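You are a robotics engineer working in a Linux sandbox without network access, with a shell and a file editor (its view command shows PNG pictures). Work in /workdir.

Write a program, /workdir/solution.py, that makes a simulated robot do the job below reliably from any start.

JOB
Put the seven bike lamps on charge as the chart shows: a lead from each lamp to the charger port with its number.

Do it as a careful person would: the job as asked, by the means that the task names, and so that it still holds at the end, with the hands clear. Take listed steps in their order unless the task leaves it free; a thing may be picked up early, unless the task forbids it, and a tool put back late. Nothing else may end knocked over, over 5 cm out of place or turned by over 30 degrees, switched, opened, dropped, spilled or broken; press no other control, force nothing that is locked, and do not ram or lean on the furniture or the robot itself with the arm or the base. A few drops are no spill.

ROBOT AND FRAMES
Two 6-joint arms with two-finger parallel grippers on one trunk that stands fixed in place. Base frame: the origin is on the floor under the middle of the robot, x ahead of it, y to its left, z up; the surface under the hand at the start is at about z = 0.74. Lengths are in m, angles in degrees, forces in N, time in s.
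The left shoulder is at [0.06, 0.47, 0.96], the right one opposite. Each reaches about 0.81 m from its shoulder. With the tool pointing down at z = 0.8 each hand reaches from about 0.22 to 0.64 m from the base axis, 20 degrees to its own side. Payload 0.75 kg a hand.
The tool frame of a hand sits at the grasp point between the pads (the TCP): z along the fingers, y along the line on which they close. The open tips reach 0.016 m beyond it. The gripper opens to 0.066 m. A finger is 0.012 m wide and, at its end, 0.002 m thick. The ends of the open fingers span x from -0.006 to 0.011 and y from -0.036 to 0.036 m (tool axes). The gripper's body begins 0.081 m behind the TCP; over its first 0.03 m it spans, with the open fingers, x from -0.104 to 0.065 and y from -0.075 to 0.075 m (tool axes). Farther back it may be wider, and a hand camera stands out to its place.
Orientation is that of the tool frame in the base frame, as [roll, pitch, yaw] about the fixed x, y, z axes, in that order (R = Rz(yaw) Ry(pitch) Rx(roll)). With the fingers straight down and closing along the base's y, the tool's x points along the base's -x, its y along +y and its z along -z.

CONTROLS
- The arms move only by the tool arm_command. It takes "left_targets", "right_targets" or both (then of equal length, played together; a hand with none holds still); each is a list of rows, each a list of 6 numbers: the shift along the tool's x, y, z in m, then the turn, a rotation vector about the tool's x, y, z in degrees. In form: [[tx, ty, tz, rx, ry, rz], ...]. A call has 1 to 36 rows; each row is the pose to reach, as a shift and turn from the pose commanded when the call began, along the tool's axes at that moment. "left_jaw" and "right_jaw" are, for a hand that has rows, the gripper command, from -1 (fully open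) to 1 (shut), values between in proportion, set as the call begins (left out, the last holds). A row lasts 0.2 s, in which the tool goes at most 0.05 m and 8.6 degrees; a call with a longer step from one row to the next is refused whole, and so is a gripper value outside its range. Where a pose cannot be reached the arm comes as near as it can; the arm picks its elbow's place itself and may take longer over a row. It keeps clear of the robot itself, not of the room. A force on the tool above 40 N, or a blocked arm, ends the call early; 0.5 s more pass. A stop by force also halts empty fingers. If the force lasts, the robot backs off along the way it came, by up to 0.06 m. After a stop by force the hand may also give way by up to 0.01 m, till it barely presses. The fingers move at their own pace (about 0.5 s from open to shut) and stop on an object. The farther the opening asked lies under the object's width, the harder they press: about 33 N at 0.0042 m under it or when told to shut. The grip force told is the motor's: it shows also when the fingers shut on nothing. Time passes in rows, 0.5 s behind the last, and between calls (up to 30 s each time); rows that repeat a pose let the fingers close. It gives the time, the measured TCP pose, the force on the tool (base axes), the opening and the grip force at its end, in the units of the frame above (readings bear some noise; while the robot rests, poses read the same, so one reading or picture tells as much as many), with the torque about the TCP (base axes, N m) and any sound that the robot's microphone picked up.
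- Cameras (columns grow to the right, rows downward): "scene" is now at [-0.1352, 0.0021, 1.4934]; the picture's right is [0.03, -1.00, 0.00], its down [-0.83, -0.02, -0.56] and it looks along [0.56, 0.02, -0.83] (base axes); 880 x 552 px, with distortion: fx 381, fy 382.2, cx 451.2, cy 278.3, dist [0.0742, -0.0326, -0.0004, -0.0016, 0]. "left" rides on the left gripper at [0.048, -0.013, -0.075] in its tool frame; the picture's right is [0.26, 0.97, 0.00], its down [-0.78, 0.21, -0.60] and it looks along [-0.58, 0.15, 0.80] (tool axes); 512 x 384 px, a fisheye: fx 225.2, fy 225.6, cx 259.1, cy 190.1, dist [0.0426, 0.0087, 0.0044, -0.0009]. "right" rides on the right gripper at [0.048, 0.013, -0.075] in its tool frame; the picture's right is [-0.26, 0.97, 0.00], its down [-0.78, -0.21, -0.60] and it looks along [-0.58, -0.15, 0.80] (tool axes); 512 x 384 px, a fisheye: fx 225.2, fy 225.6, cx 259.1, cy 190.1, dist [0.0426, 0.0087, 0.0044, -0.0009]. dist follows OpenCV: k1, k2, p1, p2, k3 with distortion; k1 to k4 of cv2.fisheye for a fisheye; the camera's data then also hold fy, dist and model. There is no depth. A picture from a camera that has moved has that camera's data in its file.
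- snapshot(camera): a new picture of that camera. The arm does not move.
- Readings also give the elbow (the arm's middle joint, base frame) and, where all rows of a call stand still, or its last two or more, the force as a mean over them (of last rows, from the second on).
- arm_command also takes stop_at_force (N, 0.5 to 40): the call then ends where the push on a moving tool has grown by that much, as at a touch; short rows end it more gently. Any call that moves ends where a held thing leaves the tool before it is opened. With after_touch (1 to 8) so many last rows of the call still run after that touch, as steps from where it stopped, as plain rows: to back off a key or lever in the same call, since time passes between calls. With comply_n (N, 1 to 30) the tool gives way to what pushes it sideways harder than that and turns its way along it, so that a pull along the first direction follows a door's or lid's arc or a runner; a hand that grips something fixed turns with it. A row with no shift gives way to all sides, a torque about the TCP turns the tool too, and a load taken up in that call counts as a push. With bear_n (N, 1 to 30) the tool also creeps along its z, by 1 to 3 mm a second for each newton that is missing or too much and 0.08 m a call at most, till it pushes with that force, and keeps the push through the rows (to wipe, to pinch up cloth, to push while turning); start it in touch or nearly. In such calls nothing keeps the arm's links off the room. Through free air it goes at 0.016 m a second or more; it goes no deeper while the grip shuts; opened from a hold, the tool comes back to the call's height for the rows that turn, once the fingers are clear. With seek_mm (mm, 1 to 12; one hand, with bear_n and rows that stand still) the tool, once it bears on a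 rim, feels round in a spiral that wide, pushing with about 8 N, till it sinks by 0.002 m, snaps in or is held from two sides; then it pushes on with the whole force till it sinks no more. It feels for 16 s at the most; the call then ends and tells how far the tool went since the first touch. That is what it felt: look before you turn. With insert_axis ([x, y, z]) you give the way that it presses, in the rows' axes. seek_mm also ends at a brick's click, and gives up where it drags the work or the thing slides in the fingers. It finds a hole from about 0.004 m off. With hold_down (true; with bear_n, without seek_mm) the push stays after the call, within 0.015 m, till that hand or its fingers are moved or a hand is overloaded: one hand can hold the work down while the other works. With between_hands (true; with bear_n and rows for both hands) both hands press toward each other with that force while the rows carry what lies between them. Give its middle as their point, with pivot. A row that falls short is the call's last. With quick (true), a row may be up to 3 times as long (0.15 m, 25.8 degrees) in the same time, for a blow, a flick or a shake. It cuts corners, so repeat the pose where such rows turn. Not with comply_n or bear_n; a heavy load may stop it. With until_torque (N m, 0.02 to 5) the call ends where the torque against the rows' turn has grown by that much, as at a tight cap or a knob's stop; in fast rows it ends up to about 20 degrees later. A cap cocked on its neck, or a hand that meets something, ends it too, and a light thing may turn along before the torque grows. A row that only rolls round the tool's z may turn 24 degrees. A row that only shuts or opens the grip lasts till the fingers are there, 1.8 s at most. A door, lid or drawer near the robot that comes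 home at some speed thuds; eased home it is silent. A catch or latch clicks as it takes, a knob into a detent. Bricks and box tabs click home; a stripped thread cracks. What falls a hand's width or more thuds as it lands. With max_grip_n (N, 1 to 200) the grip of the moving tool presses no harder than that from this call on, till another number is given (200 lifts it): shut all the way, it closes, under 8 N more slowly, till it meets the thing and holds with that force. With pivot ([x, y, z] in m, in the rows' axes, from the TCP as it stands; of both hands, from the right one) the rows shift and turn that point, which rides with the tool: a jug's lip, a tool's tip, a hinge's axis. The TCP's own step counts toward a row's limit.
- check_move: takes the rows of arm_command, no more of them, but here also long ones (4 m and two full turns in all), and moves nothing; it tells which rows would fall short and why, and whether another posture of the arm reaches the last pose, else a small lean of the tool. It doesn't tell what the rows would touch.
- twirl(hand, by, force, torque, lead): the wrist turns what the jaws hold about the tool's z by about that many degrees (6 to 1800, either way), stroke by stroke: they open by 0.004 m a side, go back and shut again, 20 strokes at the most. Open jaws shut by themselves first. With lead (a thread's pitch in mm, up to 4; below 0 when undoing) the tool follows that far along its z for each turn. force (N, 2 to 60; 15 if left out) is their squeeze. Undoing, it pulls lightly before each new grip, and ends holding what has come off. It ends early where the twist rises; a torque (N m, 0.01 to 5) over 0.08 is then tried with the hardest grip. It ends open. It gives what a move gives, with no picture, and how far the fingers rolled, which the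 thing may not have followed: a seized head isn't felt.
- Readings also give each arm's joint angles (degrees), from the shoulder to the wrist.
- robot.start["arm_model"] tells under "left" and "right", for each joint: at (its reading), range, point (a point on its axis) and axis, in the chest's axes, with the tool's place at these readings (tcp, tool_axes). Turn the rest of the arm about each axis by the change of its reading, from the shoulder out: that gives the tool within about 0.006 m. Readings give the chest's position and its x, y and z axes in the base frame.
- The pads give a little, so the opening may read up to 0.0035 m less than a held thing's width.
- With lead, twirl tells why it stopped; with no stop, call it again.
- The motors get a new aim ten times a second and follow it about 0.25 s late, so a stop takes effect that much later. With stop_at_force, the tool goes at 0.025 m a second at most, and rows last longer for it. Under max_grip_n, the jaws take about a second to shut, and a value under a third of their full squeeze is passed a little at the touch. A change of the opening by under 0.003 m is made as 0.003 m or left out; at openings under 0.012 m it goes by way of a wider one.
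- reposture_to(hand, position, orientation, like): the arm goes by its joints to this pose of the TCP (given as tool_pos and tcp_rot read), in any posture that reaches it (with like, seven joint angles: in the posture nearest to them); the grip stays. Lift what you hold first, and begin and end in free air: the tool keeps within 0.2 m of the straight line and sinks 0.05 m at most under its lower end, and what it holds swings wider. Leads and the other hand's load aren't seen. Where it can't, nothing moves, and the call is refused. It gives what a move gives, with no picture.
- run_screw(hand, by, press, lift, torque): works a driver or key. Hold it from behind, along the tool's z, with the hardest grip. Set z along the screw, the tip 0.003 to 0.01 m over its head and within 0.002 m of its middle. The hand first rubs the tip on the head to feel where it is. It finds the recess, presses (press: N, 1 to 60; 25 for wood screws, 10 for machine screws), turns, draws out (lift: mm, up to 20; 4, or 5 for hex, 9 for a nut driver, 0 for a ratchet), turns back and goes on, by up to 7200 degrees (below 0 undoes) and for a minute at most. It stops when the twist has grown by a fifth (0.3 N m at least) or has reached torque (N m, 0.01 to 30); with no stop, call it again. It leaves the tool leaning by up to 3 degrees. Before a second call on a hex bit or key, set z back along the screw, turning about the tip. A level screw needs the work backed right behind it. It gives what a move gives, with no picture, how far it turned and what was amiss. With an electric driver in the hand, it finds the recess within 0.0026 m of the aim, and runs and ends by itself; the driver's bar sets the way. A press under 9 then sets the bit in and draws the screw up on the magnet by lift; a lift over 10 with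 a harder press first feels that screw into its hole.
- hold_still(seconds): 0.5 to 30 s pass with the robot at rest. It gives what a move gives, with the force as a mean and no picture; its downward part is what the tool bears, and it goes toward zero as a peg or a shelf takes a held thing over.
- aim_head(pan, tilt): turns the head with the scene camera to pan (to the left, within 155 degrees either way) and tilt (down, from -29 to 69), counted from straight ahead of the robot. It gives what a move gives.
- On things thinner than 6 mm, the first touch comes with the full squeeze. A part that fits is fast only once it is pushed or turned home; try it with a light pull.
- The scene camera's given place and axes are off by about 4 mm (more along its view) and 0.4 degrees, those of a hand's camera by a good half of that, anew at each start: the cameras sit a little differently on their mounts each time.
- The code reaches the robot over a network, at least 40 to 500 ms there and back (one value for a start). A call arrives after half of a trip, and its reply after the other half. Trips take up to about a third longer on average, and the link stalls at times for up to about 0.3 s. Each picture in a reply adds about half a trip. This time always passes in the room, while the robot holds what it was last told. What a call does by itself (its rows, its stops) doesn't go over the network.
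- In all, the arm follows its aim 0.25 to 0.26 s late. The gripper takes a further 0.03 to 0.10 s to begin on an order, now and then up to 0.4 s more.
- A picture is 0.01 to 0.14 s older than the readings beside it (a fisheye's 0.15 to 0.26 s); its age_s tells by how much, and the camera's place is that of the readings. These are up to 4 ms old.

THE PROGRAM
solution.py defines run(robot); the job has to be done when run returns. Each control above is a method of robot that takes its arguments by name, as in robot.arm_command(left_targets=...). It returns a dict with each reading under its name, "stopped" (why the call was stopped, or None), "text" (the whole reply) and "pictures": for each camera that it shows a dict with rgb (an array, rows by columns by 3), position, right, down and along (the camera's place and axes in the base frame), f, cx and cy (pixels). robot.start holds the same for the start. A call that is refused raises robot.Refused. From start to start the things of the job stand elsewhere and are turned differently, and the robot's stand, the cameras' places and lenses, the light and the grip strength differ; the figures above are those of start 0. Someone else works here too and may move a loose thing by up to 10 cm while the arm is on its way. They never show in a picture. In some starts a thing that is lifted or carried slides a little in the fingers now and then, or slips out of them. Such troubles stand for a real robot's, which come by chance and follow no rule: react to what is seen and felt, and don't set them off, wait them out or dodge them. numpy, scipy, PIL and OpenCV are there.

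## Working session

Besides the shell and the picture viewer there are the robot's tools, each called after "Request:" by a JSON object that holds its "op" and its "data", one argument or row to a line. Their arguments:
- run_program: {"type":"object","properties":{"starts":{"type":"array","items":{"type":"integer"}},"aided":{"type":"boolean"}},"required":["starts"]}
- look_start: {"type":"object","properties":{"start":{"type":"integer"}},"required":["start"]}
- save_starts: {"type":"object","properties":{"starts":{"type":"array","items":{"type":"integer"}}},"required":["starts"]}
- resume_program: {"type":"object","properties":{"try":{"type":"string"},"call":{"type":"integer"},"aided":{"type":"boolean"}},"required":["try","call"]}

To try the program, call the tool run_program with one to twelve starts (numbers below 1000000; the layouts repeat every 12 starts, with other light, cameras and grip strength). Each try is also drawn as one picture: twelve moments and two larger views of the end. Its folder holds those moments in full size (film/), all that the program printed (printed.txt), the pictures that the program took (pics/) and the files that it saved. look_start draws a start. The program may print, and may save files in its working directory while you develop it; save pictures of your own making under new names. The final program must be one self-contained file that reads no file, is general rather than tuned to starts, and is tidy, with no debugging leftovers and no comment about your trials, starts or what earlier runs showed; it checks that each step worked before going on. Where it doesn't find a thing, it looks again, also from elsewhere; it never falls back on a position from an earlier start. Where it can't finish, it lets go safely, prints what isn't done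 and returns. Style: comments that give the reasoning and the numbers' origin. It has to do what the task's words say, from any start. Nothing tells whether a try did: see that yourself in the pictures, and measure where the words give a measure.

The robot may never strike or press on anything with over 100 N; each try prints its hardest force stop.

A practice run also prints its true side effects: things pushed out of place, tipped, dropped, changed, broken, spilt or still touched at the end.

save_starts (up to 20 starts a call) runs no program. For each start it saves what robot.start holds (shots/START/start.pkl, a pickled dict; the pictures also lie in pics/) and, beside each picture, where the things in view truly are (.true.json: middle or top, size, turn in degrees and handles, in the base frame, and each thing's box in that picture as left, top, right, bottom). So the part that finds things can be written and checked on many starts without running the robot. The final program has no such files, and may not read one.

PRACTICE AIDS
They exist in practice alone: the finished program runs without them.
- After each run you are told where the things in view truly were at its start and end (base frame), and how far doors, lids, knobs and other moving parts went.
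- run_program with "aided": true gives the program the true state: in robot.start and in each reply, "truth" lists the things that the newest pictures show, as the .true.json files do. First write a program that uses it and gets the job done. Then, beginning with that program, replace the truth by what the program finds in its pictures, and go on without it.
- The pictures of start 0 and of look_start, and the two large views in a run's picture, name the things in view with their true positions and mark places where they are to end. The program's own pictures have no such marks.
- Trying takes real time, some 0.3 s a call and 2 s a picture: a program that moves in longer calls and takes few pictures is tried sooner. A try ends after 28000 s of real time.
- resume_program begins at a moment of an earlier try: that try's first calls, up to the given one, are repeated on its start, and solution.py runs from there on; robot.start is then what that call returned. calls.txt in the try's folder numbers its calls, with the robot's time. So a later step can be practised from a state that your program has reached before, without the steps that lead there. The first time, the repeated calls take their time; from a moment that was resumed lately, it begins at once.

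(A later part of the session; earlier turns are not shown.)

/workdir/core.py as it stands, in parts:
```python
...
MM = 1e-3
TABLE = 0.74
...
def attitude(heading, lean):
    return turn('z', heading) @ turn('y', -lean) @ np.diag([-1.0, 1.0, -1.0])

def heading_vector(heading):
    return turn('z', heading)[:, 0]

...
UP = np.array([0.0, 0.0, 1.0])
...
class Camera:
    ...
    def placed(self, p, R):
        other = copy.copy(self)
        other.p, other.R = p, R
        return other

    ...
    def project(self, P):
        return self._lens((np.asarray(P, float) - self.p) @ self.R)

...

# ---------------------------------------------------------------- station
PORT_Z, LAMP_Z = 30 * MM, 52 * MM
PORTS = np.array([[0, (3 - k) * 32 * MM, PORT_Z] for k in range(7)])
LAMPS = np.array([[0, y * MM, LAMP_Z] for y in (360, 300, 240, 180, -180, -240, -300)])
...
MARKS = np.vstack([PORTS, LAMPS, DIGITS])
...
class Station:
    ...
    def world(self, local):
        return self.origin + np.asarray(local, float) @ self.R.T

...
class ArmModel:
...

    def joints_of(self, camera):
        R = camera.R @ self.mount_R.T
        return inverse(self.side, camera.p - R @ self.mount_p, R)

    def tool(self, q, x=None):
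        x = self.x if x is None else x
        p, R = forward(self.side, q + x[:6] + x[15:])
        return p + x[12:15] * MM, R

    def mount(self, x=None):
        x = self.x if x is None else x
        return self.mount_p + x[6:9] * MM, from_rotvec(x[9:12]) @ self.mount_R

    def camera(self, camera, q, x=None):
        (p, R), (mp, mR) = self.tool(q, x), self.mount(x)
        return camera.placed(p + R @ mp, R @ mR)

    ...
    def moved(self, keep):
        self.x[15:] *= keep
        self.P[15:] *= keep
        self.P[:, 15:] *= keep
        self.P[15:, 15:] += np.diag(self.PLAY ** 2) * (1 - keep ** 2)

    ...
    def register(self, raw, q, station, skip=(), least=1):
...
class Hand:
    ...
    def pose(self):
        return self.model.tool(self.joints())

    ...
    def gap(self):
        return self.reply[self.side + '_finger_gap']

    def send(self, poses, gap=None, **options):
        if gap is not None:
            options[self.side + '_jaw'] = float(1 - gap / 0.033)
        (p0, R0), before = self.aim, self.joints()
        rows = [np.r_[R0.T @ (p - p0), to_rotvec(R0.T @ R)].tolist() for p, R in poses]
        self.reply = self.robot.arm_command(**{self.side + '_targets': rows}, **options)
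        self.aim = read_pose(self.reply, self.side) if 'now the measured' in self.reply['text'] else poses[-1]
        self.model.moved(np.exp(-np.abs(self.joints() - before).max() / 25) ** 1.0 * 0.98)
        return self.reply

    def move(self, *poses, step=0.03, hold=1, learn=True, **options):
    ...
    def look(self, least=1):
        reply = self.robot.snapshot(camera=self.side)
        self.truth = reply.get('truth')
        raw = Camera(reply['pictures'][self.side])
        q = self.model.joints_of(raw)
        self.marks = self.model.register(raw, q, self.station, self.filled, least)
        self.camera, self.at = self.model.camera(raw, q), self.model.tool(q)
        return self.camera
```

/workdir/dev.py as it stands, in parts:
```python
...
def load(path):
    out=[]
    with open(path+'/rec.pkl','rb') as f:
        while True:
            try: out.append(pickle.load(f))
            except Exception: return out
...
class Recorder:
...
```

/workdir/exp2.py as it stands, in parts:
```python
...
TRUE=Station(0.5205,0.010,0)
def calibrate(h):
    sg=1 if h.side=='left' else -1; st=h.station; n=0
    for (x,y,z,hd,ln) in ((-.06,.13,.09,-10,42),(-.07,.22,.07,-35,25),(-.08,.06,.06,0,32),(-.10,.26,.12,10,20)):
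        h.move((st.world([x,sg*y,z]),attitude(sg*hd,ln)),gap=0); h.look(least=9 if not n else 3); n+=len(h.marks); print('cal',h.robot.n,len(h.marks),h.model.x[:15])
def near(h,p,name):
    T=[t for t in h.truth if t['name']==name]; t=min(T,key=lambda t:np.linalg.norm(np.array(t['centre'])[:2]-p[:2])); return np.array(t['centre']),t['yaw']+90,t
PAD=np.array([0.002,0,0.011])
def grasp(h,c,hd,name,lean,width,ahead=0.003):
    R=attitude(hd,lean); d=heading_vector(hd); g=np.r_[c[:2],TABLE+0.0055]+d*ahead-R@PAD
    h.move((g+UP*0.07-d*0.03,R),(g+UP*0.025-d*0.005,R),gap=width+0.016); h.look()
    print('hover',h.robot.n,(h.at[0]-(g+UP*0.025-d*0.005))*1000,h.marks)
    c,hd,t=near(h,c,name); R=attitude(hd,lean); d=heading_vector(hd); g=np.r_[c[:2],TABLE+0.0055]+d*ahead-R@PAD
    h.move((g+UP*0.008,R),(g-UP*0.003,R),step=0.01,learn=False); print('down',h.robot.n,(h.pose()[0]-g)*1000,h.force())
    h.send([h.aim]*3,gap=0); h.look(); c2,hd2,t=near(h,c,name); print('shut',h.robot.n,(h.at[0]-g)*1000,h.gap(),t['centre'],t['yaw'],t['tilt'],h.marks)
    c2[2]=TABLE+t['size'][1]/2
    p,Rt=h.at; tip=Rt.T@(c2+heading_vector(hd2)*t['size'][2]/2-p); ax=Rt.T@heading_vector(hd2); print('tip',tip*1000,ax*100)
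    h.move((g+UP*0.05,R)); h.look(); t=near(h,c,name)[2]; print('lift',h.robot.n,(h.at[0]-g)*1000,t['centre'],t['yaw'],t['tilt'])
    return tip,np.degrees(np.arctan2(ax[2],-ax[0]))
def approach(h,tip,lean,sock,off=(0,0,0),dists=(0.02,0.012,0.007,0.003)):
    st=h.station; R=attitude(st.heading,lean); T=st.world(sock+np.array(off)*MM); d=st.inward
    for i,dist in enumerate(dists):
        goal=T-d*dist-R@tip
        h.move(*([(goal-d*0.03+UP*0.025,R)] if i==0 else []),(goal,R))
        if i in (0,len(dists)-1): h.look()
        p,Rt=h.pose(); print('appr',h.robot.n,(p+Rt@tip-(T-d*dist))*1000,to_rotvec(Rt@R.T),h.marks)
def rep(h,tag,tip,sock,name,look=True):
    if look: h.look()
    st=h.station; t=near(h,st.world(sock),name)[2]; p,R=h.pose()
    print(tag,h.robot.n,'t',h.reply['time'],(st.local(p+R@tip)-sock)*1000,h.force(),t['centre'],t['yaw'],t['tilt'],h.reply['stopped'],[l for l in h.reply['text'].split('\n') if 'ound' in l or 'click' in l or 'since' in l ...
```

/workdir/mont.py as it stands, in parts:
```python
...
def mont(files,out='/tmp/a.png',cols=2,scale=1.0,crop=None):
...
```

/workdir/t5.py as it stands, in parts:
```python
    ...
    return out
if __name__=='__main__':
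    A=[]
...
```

View /tmp/a.png

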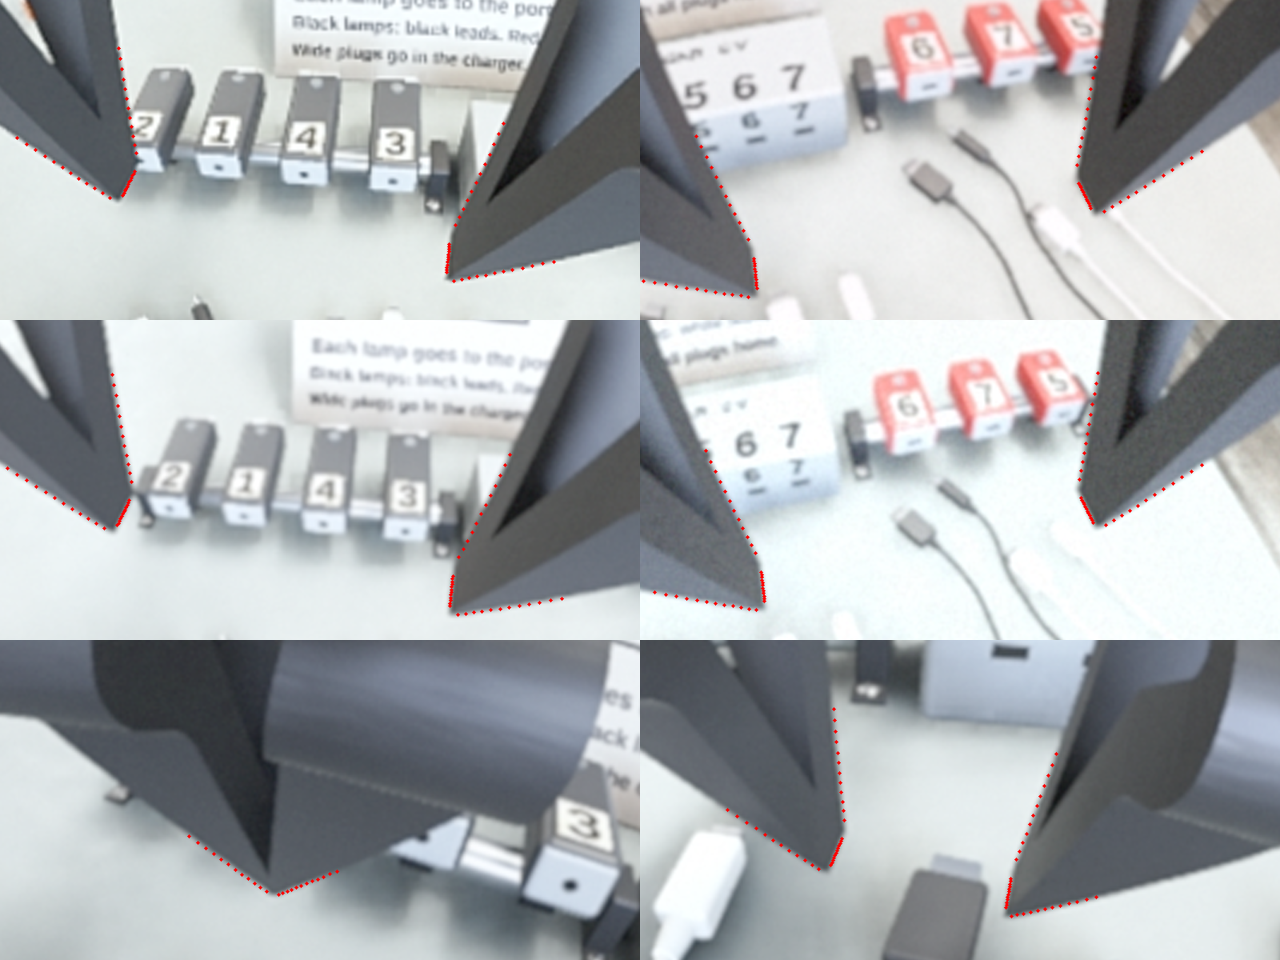

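```bash
cd /workdir
python - <<'EOF'
s=open('core.py').read()
s=s.replace("# ---------------------------------------------------------------- station",'''# ---------------------------------------------------------------- outlines
def silhouette(camera, solids, p, R):
    """Points along the outline of a union of convex solids: (model points, outward normals in the picture, solid's index)."""
    hulls = []
    for cloud in solids:
        uv = camera.project(p + cloud @ R.T)
        ring = cv2.convexHull(uv.astype(np.float32), returnPoints=False)[:, 0]
        ring = np.r_[ring, ring[0]]
        side = np.diff(uv[ring], axis=0)
        length = np.linalg.norm(side, axis=1) + 1e-9
        hulls.append((cloud[ring], uv[ring], np.stack([side[:, 1], -side[:, 0]], 1) / length[:, None], np.r_[0, np.cumsum(length)]))
    spacing = sum(h[3][-1] for h in hulls) / 110
    parts = []
    for k, (corners, uv, normals, run) in enumerate(hulls):
        s = np.arange(spacing / 2, run[-1], spacing)
        i = np.searchsorted(run, s) - 1
        t = ((s - run[i]) / (run[i + 1] - run[i]))[:, None]
        at = uv[i] + t * (uv[i + 1] - uv[i])
        free = np.ones(len(s), bool)
        for other in hulls[:k] + hulls[k + 1:]:
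            free &= np.einsum('nma,ma->nm', at[:, None] - other[1][None, :-1], other[2]).max(1) > 0.8
        parts.append(((corners[i] + t * (corners[i + 1] - corners[i]))[free], normals[i][free], np.full(free.sum(), k)))
    return [np.concatenate(column) for column in zip(*parts)]

def fit_outline(camera, shade, outline, pose, guess, spread, rounds=7, pull=0.01, faint=0.15):
    """Pose numbers for which the outline runs from low `shade` inside to high outside."""
    rng = np.random.default_rng(0)
    guess, spread = np.array(guess, float), np.array(spread, float)
    x, root = guess, np.diag(spread)
    for round_ in range(rounds):
        if round_ % 2 == 0:
            points, normals, weights = outline(*pose(x))
            def pixels(x):
                p, R = pose(x)
                return camera.project(p + points @ R.T)
            x0, base = x, pixels(x)
            slope = np.stack([(pixels(x + d) - base).ravel() for d in np.diag(spread) * 0.1]) / (0.1 * spread[:, None])
            near = np.round(base).astype(int).clip(0, np.array(shade.shape[::-1]) - 1)
            level = faint * np.percentile(np.abs(shade[near[:, 1], near[:, 0]]), 80) + 2
        tries = np.vstack([x, x + rng.standard_normal((400 if round_ < 2 else 150, len(x))) @ root])
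        uv = base + ((tries - x0) @ slope).reshape(len(tries), -1, 2)
        reach = np.clip(0.6 * np.linalg.norm(root @ slope) / np.sqrt(2 * len(base)), 1.0, 3.0)
        inner, outer = (cv2.remap(shade, (uv + s * reach * normals).astype(np.float32), None, cv2.INTER_LINEAR) for s in (-1, 1))
        edge = (outer - inner) / np.hypot(outer - inner, level)
        match = edge @ weights / weights.sum()
        best = np.argsort(pull * (((tries - guess) / spread) ** 2).sum(1) - match)[:20]
        rank = np.linspace(1, 0.1, 20) ** 2
        x = rank @ tries[best] / rank.sum()
        root = np.linalg.cholesky(np.cov(tries[best].T) * 1.3 + 0.1 * root.T @ root).T
    return x, match[best[0]], edge[best[0]]

def finger_outline(gap):
    t = np.linspace(0, 1, 14)[:, None]
    rear, front = np.array([8.1, gap / 2 / MM + 0.1, 16.5]), np.array([-1.8, gap / 2 / MM - 0.2, 15.9])
    corners = [rear + 25 * np.array([0.2, 0.43, -1]), rear, front, front + 25 * np.array([-0.34, 0.09, -1])]
    edges = [a + (b - a) * (0.08 + 0.84 * t) for a, b in zip(corners, corners[1:])]
    return [edge * [1, side, 1] * MM for side in (1, -1) for edge in edges]

def find_mount(camera, gap):
    """`camera` is given in tool axes. Its shift (mm, own axes) that puts the fingers where it sees them."""
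    edges = finger_outline(gap)
    normals = []
    for k, edge in enumerate(edges):
        along = np.gradient(camera.project(edge), axis=0)
        normals.append((1 if k < 3 else -1) * along[:, ::-1] * [1, -1] / np.linalg.norm(along, axis=1)[:, None])
    points, normals = np.vstack(edges), np.vstack(normals)
    shift, match, _ = fit_outline(camera, cv2.GaussianBlur(camera.grey, (0, 0), 0.7), lambda p, R: (points, normals, np.ones(len(points))),
                                  lambda x: (-camera.R @ x * MM, np.eye(3)), [0, 0, 0], [1.6, 1.6, 3.5], rounds=10, pull=0.003, faint=0.5)
    return camera.R @ shift, match

# ---------------------------------------------------------------- station''',1)
open('core.py','w').write(s)
EOF
cat > t8.py <<'EOF'
from core import *
import pickle,time
np.set_printoptions(precision=1,suppress=True,linewidth=200)
D=pickle.load(open('/tmp/fing.pkl','rb'))
for c,g,n in D:
    if g>0.02:
        t=time.time(); s,m=find_mount(c,g); print(n,g,s,s@c.R,round(m,2),round(time.time()-t,3))
EOF
python t8.py
```

```text
0left 0.066 [ 1.5 -3.6 -1.4] [-3.1 -1.1 -2.6] 0.03 0.015
0right 0.066 [-4.8  0.1  6.2] [1.3 0.  7.7] 0.04 0.011
1left 0.066 [ 7.5 -4.5  1.8] [-2.4 -7.8 -3.5] 0.11 0.012
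1right 0.066 [-6.8 -3.9  8. ] [-2.1  1.3 11. ] 0.04 0.011
2left 0.066 [-2.8 -7.8 -6.5] [-8.2  4.4 -4.8] 0.15 0.012
2right 0.066 [ 8.3  1.9 -5.8] [-0.3 -3.4 -9.7] 0.09 0.011
3left 0.066 [-1.   2.6 -0.6] [2.2 1.7 0.5] 0.07 0.011
3right 0.066 [ 2.6  6.1 -5.9] [ 5.3  0.3 -7.1] 0.06 0.011
4left 0.066 [-2.  -3.4 -1.7] [-3.8  1.9 -0.8] 0.05 0.012
4right 0.066 [-5.3 -1.   7.1] [0.3 0.1 8.9] 0.03 0.011
5left 0.066 [-3.3 -1.4 -2.5] [-2.2  3.8 -0.3] 0.07 0.011
5right 0.066 [  8.    0.6 -14.5] [ -1.5   2.3 -16.4] 0.18 0.011
6left 0.0661 [-4.9  1.2  6.2] [-0.1  0.4  8. ] 0.03 0.011
6right 0.0661 [ 1.8 -2.4  0.3] [-2.8 -1.1 -0.4] 0.05 0.011
7left 0.0659 [-0.9  0.4 -1. ] [ 0.2  1.4 -0.2] 0.09 0.011
7right 0.0659 [-2.  -3.   1.1] [-2.4  1.5  2.5] 0.03 0.011
8left 0.066 [ 7.7 -1.  -7.4] [  1.   -1.8 -10.5] 0.08 0.011
8right 0.066 [  7.6  -0.6 -13.5] [ -2.5   2.3 -15.1] 0.07 0.011
9left 0.066 [-7.2  2.9  8.3] [ 1.   1.2 11.3] 0.04 0.011
9right 0.066 [ 0.2 -3.3  3.1] [-3.2 -1.3  2.9] 0.04 0.011
10left 0.0661 [ 15.5   2.6 -13.5] [  6.4  -3.5 -19.4] 0.23 0.012
10right 0.0661 [-11.2  -0.4   7.1] [ 2.5  4.6 12.2] 0.08 0.011
11left 0.066 [ 6.8 -0.2 -6.7] [ 1.6 -1.4 -9.3] 0.08 0.011
11right 0.066 [  6.1  -3.9 -10.9] [ -5.4   2.6 -11.7] 0.13 0.011
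runs/009_start12left 0.066 [-2.   3.4  0.9] [2.8 1.8 2.4] 0.05 0.012
runs/009_start12right 0.066 [-8.1  0.3  5.7] [2.4 2.8 9.2] 0.03 0.011
runs/009_start12left 0.034 [-4.  -4.3  0.5] [-5.2  1.9  2.1] 0.08 0.011
runs/009_start13left 0.066 [-3.7 -7.  -3. ] [-7.7  3.3 -1.4] 0.11 0.011
runs/009_start13right 0.066 [ 7.4  0.9 -5.8] [-1.  -2.4 -9. ] 0.03 0.012
runs/009_start13left 0.0281 [-0.1 -6.6 -1.2] [-6.4 -0.6 -2. ] 0.12 0.011
runs/009_start14left 0.066 [ 4.9  0.7 -3.7] [ 2.  -1.4 -5.7] 0.07 0.011
runs/009_start14right 0.066 [-2.9  0.   4. ] [ 0.8 -0.2  4.9] 0.01 0.011
runs/009_start14right 0.029 [-3.6 -4.1  2.6] [-3.   2.   4.8] 0.08 0.011
runs/009_start15left 0.066 [ 2.6 -3.4 -2.7] [-2.6 -1.1 -4.2] 0.03 0.011
runs/009_start15right 0.066 [-13.3  -1.8  12.4] [ 1.7  3.3 17.9] 0.14 0.012
runs/009_start15left 0.034 [-2.5 -5.7 -0.2] [-6.2  0.9  0.4] 0.06 0.011
runs/009_start16left 0.066 [ 5.8 -1.1 -5.5] [ 0.4 -1.5 -7.9] 0.11 0.012
runs/009_start16right 0.066 [-2.9 -4.   1.6] [-3.1  2.1  3.6] 0.05 0.011
runs/009_start16left 0.0281 [ 0.1 -8.4 -2.4] [-8.1 -0.4 -3.3] 0.11 0.011
runs/009_start17left 0.066 [-1.   4.4 -0.6] [4.  2.  0.8] 0.13 0.011
runs/009_start17right 0.066 [ 5.1 -4.6 -7.6] [-5.7  1.5 -8.4] 0.13 0.011
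runs/009_start17right 0.029 [-5.7  7.7  7. ] [ 8.9 -1.3  7.8] 0.12 0.012
```

```bash
cd /workdir; sed -i 's/normals.append((1 if k < 3 else -1)/normals.append((-1 if k < 3 else 1)/' core.py; python t8.py | awk '{printf "%s | ", $0; if (NR%2==0) print ""}'
```

```text
0left 0.066 [ 4.2 -1.3 -1.5] [-0.1 -2.6 -3.8] 0.76 0.016 | 0right 0.066 [ 0.6  0.3 -0.1] [ 0.1 -0.4 -0.5] 0.73 0.012 | 
1left 0.066 [ 0.6  1.5 -2. ] [ 1.6  1.1 -1.8] 0.77 0.011 | 1right 0.066 [-1.2 -2.3  0.8] [-1.9  0.9  1.7] 0.69 0.011 | 
2left 0.066 [-0.3  3.9  4.7] [ 3.7 -1.8  4.6] 0.74 0.011 | 2right 0.066 [-3.  -0.1  2.2] [0.7 1.1 3.6] 0.66 0.011 | 
3left 0.066 [ 3.4 -3.1 -5.2] [-2.2 -0.2 -6.6] 0.77 0.012 | 3right 0.066 [ 0.6 -1.4 -0.4] [-1.5  0.  -0.5] 0.72 0.012 | 
4left 0.066 [ 0.7  1.1 -0.5] [ 1.3 -0.  -0.6] 0.74 0.012 | 4right 0.066 [ 0.3 -0.2 -0.8] [-0.3  0.3 -0.8] 0.76 0.012 | 
5left 0.066 [-1.5  2.1  2.1] [1.6 0.4 2.8] 0.71 0.012 | 5right 0.066 [-1.5 -0.2  0.9] [0.2 0.7 1.6] 0.72 0.012 | 
6left 0.0661 [ 2.7 -0.6 -1.2] [ 0.1 -1.5 -2.6] 0.66 0.011 | 6right 0.0661 [-1.6  2.6 -0.2] [2.9 0.8 0.4] 0.76 0.011 | 
7left 0.0659 [ 1.7  3.7 -0.6] [ 4.  -0.2 -1. ] 0.76 0.012 | 7right 0.0659 [-0.   1.1  2.9] [ 1.1 -1.9  2.2] 0.71 0.012 | 
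8left 0.066 [-4.   0.5 -0.3] [-0.5  3.4  2.1] 0.79 0.012 | 8right 0.066 [-0.5  0.3 -2.2] [ 0.4  1.6 -1.5] 0.74 0.012 | 
9left 0.066 [-0.2  0.7 -0. ] [0.6 0.3 0.2] 0.74 0.012 | 9right 0.066 [-3.4  2.1  2.1] [2.9 1.  3.3] 0.79 0.011 | 
10left 0.0661 [0.3 1.2 0.6] [ 1.2 -0.4  0.5] 0.73 0.011 | 10right 0.0661 [ 0.9  1.9 -1.5] [ 1.6 -0.2 -2. ] 0.73 0.011 | 
11left 0.066 [-2.3 -0.5  1.9] [-1.1  0.5  2.7] 0.72 0.011 | 11right 0.066 [-0.3  2.2 -2.6] [ 2.2  1.3 -2.2] 0.7 0.011 | 
runs/009_start12left 0.066 [ 1.  -0.8 -0.4] [-0.5 -0.7 -1. ] 0.72 0.012 | runs/009_start12right 0.066 [ 2.8  1.1 -0.8] [ 0.3 -1.9 -2.4] 0.72 0.012 | 
runs/009_start12left 0.034 [ 0.8 -0.7 -0.2] [-0.5 -0.7 -0.7] 0.74 0.012 | runs/009_start13left 0.066 [ 0.8 -0.6 -0.7] [-0.4 -0.3 -1.1] 0.66 0.011 | 
runs/009_start13right 0.066 [-1.6 -2.6  5.5] [-2.1 -1.5  5.7] 0.58 0.012 | runs/009_start13left 0.0281 [ 0.6 -0.7 -0.8] [-0.5 -0.1 -1.1] 0.61 0.012 | 
runs/009_start14left 0.066 [-1.8  2.1  2.6] [1.6 0.2 3.4] 0.76 0.012 | runs/009_start14right 0.066 [ 0.6  0.6 -1. ] [ 0.4  0.  -1.2] 0.77 0.011 | 
runs/009_start14right 0.029 [ 0.2  0.4 -0.3] [ 0.4 -0.1 -0.4] 0.72 0.011 | runs/009_start15left 0.066 [-1.6  3.4 -0.1] [2.9 2.  1.4] 0.72 0.012 | 
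runs/009_start15right 0.066 [ 1.   1.1 -0.4] [ 0.9 -0.8 -1. ] 0.71 0.012 | runs/009_start15left 0.034 [-2.   3.4  0.6] [2.8 1.9 2.1] 0.74 0.012 | 
runs/009_start16left 0.066 [-0.6 -0.6 -2.2] [-0.7  1.7 -1.5] 0.77 0.012 | runs/009_start16right 0.066 [0.4 2.6 0.7] [ 2.4 -1.3 -0.1] 0.75 0.012 | 
runs/009_start16left 0.0281 [-0.7 -0.5 -2.2] [-0.7  1.7 -1.4] 0.67 0.011 | runs/009_start17left 0.066 [ 3.5 -0.8 -3.1] [ 0.1 -1.  -4.6] 0.79 0.012 | 
runs/009_start17right 0.066 [-1.4  0.9  1.2] [1.2 0.2 1.6] 0.74 0.012 | runs/009_start17right 0.029 [-1.6  0.9  1.1] [1.2 0.4 1.6] 0.66 0.012 | 
```

```bash
cd /workdir; python - <<'EOF'
s=open('core.py').read()
s=s.replace('''    def joints_of(self, camera):''','''    def see_fingers(self, raw, gap):
        shift, match = find_mount(raw.placed(self.mount_p, self.mount_R), gap)
        if match > 0.5:
            self.x[6:9] = shift
            self.P[6:9, 6:9] = np.eye(3) * 0.4 ** 2
        return match > 0.5

    def joints_of(self, camera):''')
open('core.py','w').write(s)
EOF
cat > t2.py <<'EOF'
from core import *; import dev; from mont import mont
np.set_printoptions(precision=1,suppress=True,linewidth=200)
TRUE=Station(0.5205,0.010,0)
def replay(d,st=TRUE):
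    R=dev.load(d); s=R[0][2]; M={}; out={}; n={}; pq={}; last=s
    for side in ('left','right'):
        M[side]=ArmModel(side,s); M[side].see_fingers(Camera(s['pictures'][side]),s[side+'_finger_gap']); n[side]=0
    for i,e in enumerate(R):
        if e[0]=='arm_command' and isinstance(e[2],dict): last=e[2]
        if e[0]=='snapshot' and e[1]['camera']!='scene':
            side=e[1]['camera']; m=M[side]; c=Camera(e[2]['pictures'][side]); q=m.joints_of(c)
            if side in pq: m.moved(np.exp(-np.abs(pq[side]-q).max()/25)*0.95)
            pq[side]=q; k=m.register(c,q,st,(),9 if not n[side] else 1); n[side]+=len(k)
            out[i]=dict(cam=m.camera(c,q),tool=m.tool(q),marks=k,truth=e[2].get('truth'),side=side,x=m.x.copy(),gap=last[side+'_finger_gap'],mount=m.mount())
    return out,R
def overlay(o,st=TRUE):
    im=cv2.resize((255*(o['cam'].rgb/255.)**0.7).astype(np.uint8),None,fx=2,fy=2,interpolation=cv2.INTER_CUBIC)
    for i,u in enumerate(o['cam'].project(st.world(MARKS))): cv2.circle(im,tuple(np.round(u*2+.5).astype(int)),3,(0,255,0) if i in o['marks'] else (255,0,0),1)
    return im[::-1,::-1].copy()
if __name__=='__main__':
    ims=[]
    for d in ('009_start15','009_start12'):
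        out,R=replay('runs/'+d)
        for i,o in out.items(): print(i,o['marks'],o['x'][:15])
        if d.endswith('15'): ims+=[overlay(out[i]) for i in (5,7,9,18)]
    mont(ims,cols=2,scale=0.75)
EOF
python t2.py
```

```text
3 [0, 1, 2, 3, 4, 5, 6, 7, 8, 9, 10, 14, 15, 16, 17, 18] [ 1.5  0.4 -0.5 -1.1  2.1 -1.2 -1.6  3.4 -0.1 -0.1  0.  -0.   2.4 -1.5 -0. ]
5 [7, 8] [ 1.   0.6 -0.9 -2.3  2.6 -0.4 -1.7  3.5 -0.   0.1 -0.1 -0.   4.1  1.3 -0.2]
7 [5, 6, 7, 8, 11, 19, 20] [ 1.   0.6 -0.9 -2.   2.7 -0.7 -1.7  3.5 -0.   0.1 -0.2 -0.   4.3  1.6 -0.2]
9 [0, 1, 2, 10, 14, 15] [ 1.   0.5 -0.9 -2.2  2.7 -0.5 -1.6  3.5 -0.   0.2 -0.1 -0.   4.1  1.1 -0.4]
11 [7, 9, 10] [ 1.   0.5 -0.8 -2.1  2.7 -0.5 -1.6  3.5 -0.   0.2 -0.2 -0.   3.9  0.8 -0.3]
14 [3, 4, 10, 17] [ 1.1  0.5 -0.8 -2.1  2.7 -0.5 -1.6  3.5 -0.   0.2 -0.2 -0.   4.2  0.7 -0.3]
16 [4, 5, 10, 18] [ 1.1  0.5 -0.8 -2.2  2.7 -0.5 -1.6  3.5 -0.   0.2 -0.2 -0.   4.2  0.6 -0.3]
18 [1, 5, 6, 8, 9, 15, 19, 20] [ 1.   0.4 -0.7 -2.1  2.7 -0.5 -1.6  3.5 -0.   0.2 -0.2 -0.   4.8  0.6 -0.4]
22 [5, 6, 9, 15, 19] [ 1.1  0.5 -0.8 -2.1  2.7 -0.5 -1.6  3.5 -0.   0.2 -0.2 -0.   3.9  0.7 -0.4]
24 [5, 6, 9, 19] [ 1.1  0.5 -0.8 -2.1  2.7 -0.5 -1.6  3.5 -0.   0.2 -0.3 -0.   4.   0.7 -0.5]
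3 [0, 1, 2, 3, 4, 5, 6, 8, 9, 10, 15, 16, 17, 18, 19] [-1.9  0.5 -0.4  5.1 -0.2  3.6  1.  -0.8 -0.4 -0.  -0.   0.  -0.4 -2.  -0.1]
5 [3, 4, 5, 7, 8] [-1.8  0.2 -0.1  5.5 -0.5  3.3  1.  -0.8 -0.4 -0.2  0.   0.  -0.1 -3.4  0. ]
7 [4, 5, 6, 7, 8, 18, 19, 20] [-1.8  0.4 -0.2  5.6 -0.5  3.3  1.  -0.8 -0.4 -0.2  0.   0.  -0.9 -2.9  0. ]
9 [0, 1, 2, 10, 14, 15, 16] [-1.7  0.4 -0.3  5.6 -0.6  3.5  1.  -0.8 -0.4 -0.2  0.   0.  -1.6 -3.2 -0.1]
11 [0, 7, 11, 14] [-1.7  0.4 -0.3  5.6 -0.5  3.4  1.  -0.8 -0.4 -0.2  0.   0.  -1.6 -3.1 -0. ]
14 [0, 6, 7, 8, 11, 14, 20] [-1.7  0.4 -0.3  5.6 -0.6  3.4  1.1 -0.8 -0.4 -0.2 -0.   0.  -2.  -3.1  0. ]
16 [0, 6, 7, 11, 14] [-1.7  0.5 -0.3  5.6 -0.6  3.4  1.  -0.7 -0.4 -0.2 -0.1  0.  -2.1 -3.3  0. ]
18 [5, 6, 8, 15, 19] [-1.6  0.6 -0.5  5.6 -0.6  3.5  1.  -0.7 -0.4 -0.2 -0.   0.  -2.9 -2.9 -0. ]
22 [3, 4, 5, 6, 9, 18, 19] [-1.7  0.5 -0.4  5.7 -0.6  3.4  1.  -0.7 -0.3 -0.2 -0.1 -0.  -2.7 -3.1 -0. ]
24 [3, 4, 5, 9, 18, 19] [-1.6  0.6 -0.5  5.8 -0.6  3.4  1.  -0.7 -0.3 -0.2 -0.1 -0.  -3.2 -3.1 -0.1]
```

View /tmp/a.png

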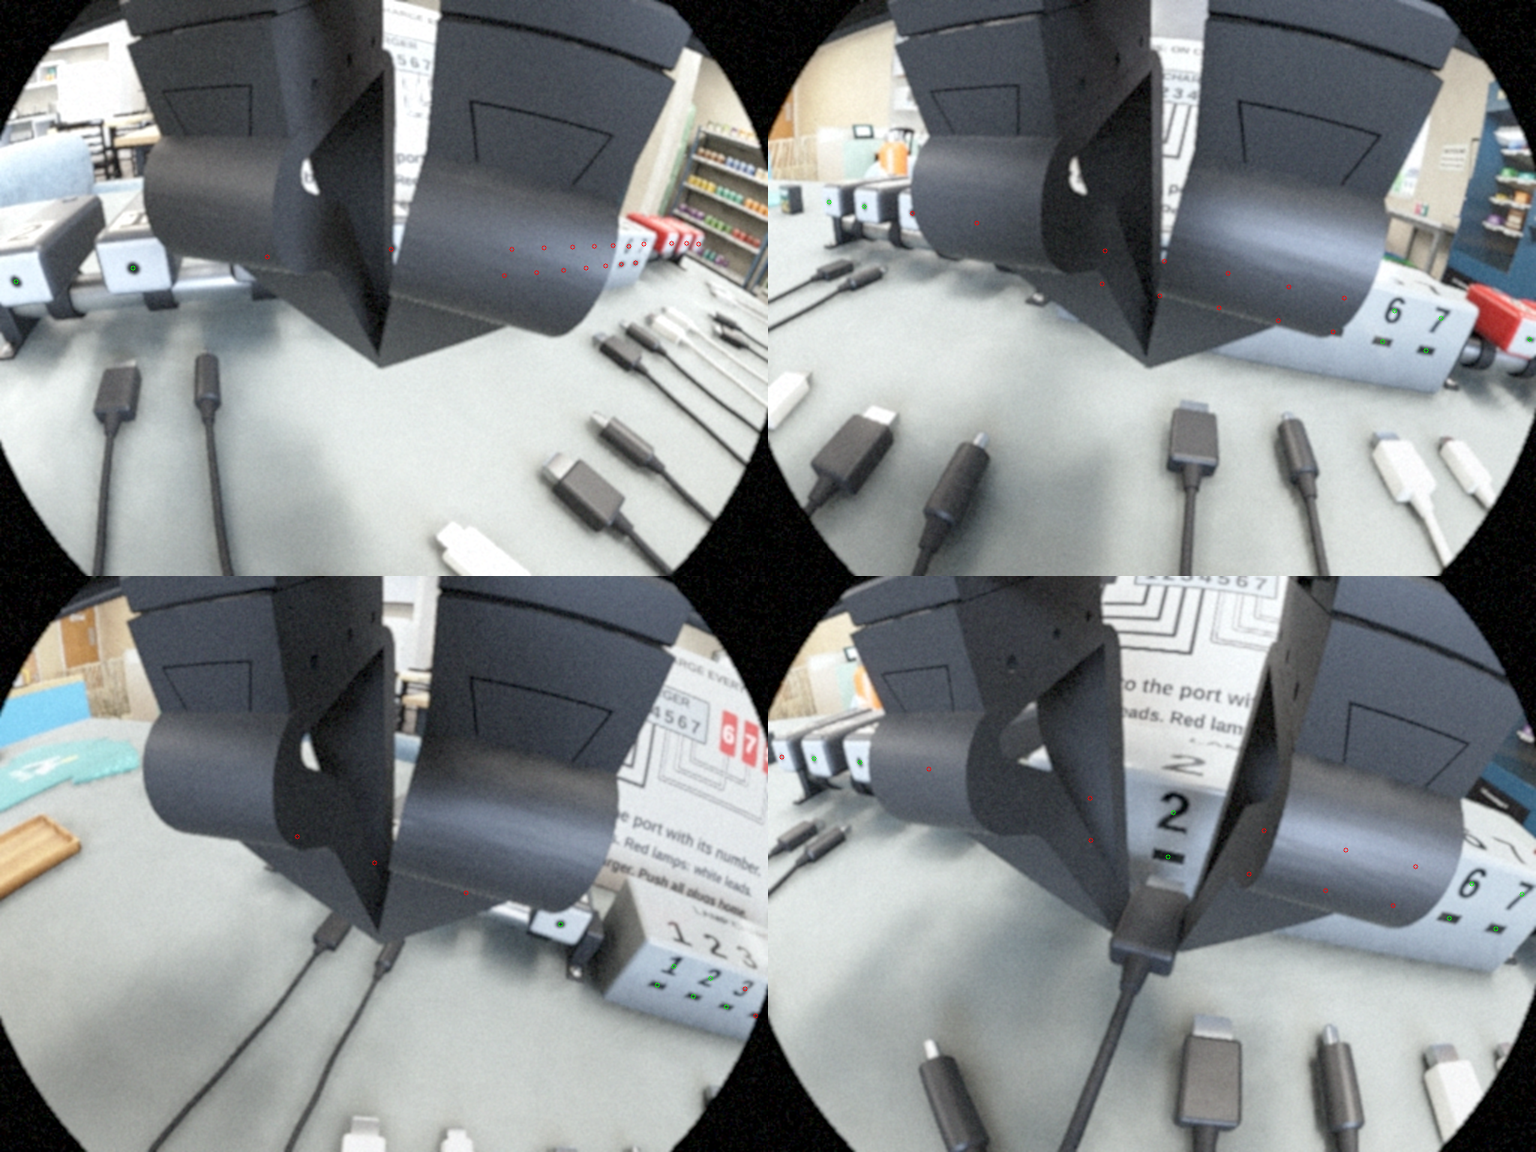

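```bash
cd /workdir; python - <<'EOF'
s=open('exp2.py').read()
a=s.index('def calibrate'); b=s.index('def near')
s=s[:a]+'''def calibrate(h):
    sg=1 if h.side=='left' else -1; st=h.station; n=0
    h.model.see_fingers(Camera(h.robot.start['pictures'][h.side]),h.gap())
    for (x,y,z,hd,ln) in ((-.05,.11,.115,-10,40),(-.055,.02,.085,-10,42),(-.03,.25,.13,0,12)):
        h.move((st.world([x,sg*y,z]),attitude(sg*hd,ln)),gap=0.066); h.look(least=9 if not n else 2); n+=len(h.marks); print('cal',h.robot.n,len(h.marks),end=' ')
    for (x,y,z,hd,ln) in ((-.06,.30,.18,0,0),(-.06,.18,.18,0,0),(-.09,.06,.18,0,8)):
        h.move((st.world([x,sg*y,z]),attitude(sg*hd,ln))); h.look(); print('sur',h.robot.n,len(h.marks),end=' ')
    print(h.model.x[:15])
def park(h):
    h.move((np.array([0.33,0.36 if h.side=='left' else -0.36,0.93]),attitude(0,0)))
'''+s[b:]
s=s.replace("PAD=np.array([0.002,0,0.011])","""HEEL=np.array([8.1,0,16.3])*MM
def grip_pose(c,hd,lean,ahead):
    R=attitude(hd,lean); d=heading_vector(hd); return np.r_[c[:2],TABLE]+d*(ahead-0.005*np.cos(np.radians(lean))-0.005*np.tan(np.radians(lean))*0.5)-R@HEEL,R,d""")
s=s.replace("R=attitude(hd,lean); d=heading_vector(hd); g=np.r_[c[:2],TABLE+0.0055]+d*ahead-R@PAD","g,R,d=grip_pose(c,hd,lean,ahead)")
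s=s.replace("(g-UP*0.003,R),step=0.01","(g-UP*0.002,R),step=0.01").replace("return tip,np.degrees","h.g=g,R; return tip,np.degrees")
open('exp2.py','w').write(s)
EOF
cat > solution.py <<'EOF'
import sys; sys.path.insert(0,'/workdir')
from exp2 import *; import dev, builtins
def run(robot):
    robot=dev.Recorder(robot); st=TRUE
    L,Rr=Hand(robot,'left',st),Hand(robot,'right',st)
    park(Rr); park(L); robot.snapshot(camera='scene')
    calibrate(Rr); park(Rr); calibrate(L); h=L
    name,lean,width,sock='small flat plug',10,0.013,LAMPS[2]
    c,hd,t=near(h,np.array([0.42,0.2]),name)
    tip,ln=grasp(h,c,hd,name,lean,width,0.0015); tip[1]=0
    approach(h,tip,ln,sock,dists=(0.02,0.01))
    g,R=h.g; h.move((g+UP*0.06,R),(g+UP*0.002,R)); h.send([h.aim]*3,gap=0.028); h.move((g+UP*0.06,R)); h.look()
    name,lean,width,sock='wide flat plug',20,0.018,PORTS[2]
    c,hd,t=near(h,np.array([0.42,0.24]),name)
    tip,ln=grasp(h,c,hd,name,lean,width); tip[1]=0
    approach(h,tip,ln,sock); rep(h,'near',tip,sock,name,False)
    ax=[float(v) for v in h.aim[1].T@st.inward]
    h.send([h.aim]*3,bear_n=15,seek_mm=3,insert_axis=ax); rep(h,'seek',tip,sock,name)
    h.send([h.aim]*3,gap=0.025); p,R=h.pose(); h.move((p+UP*0.03-st.inward*0.01,R)); rep(h,'free',tip,sock,name)
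    h.move((st.world([-.06,.12,.18]),attitude(0,0)),gap=0.066); h.look()
EOF
```

```text
(no output)
```

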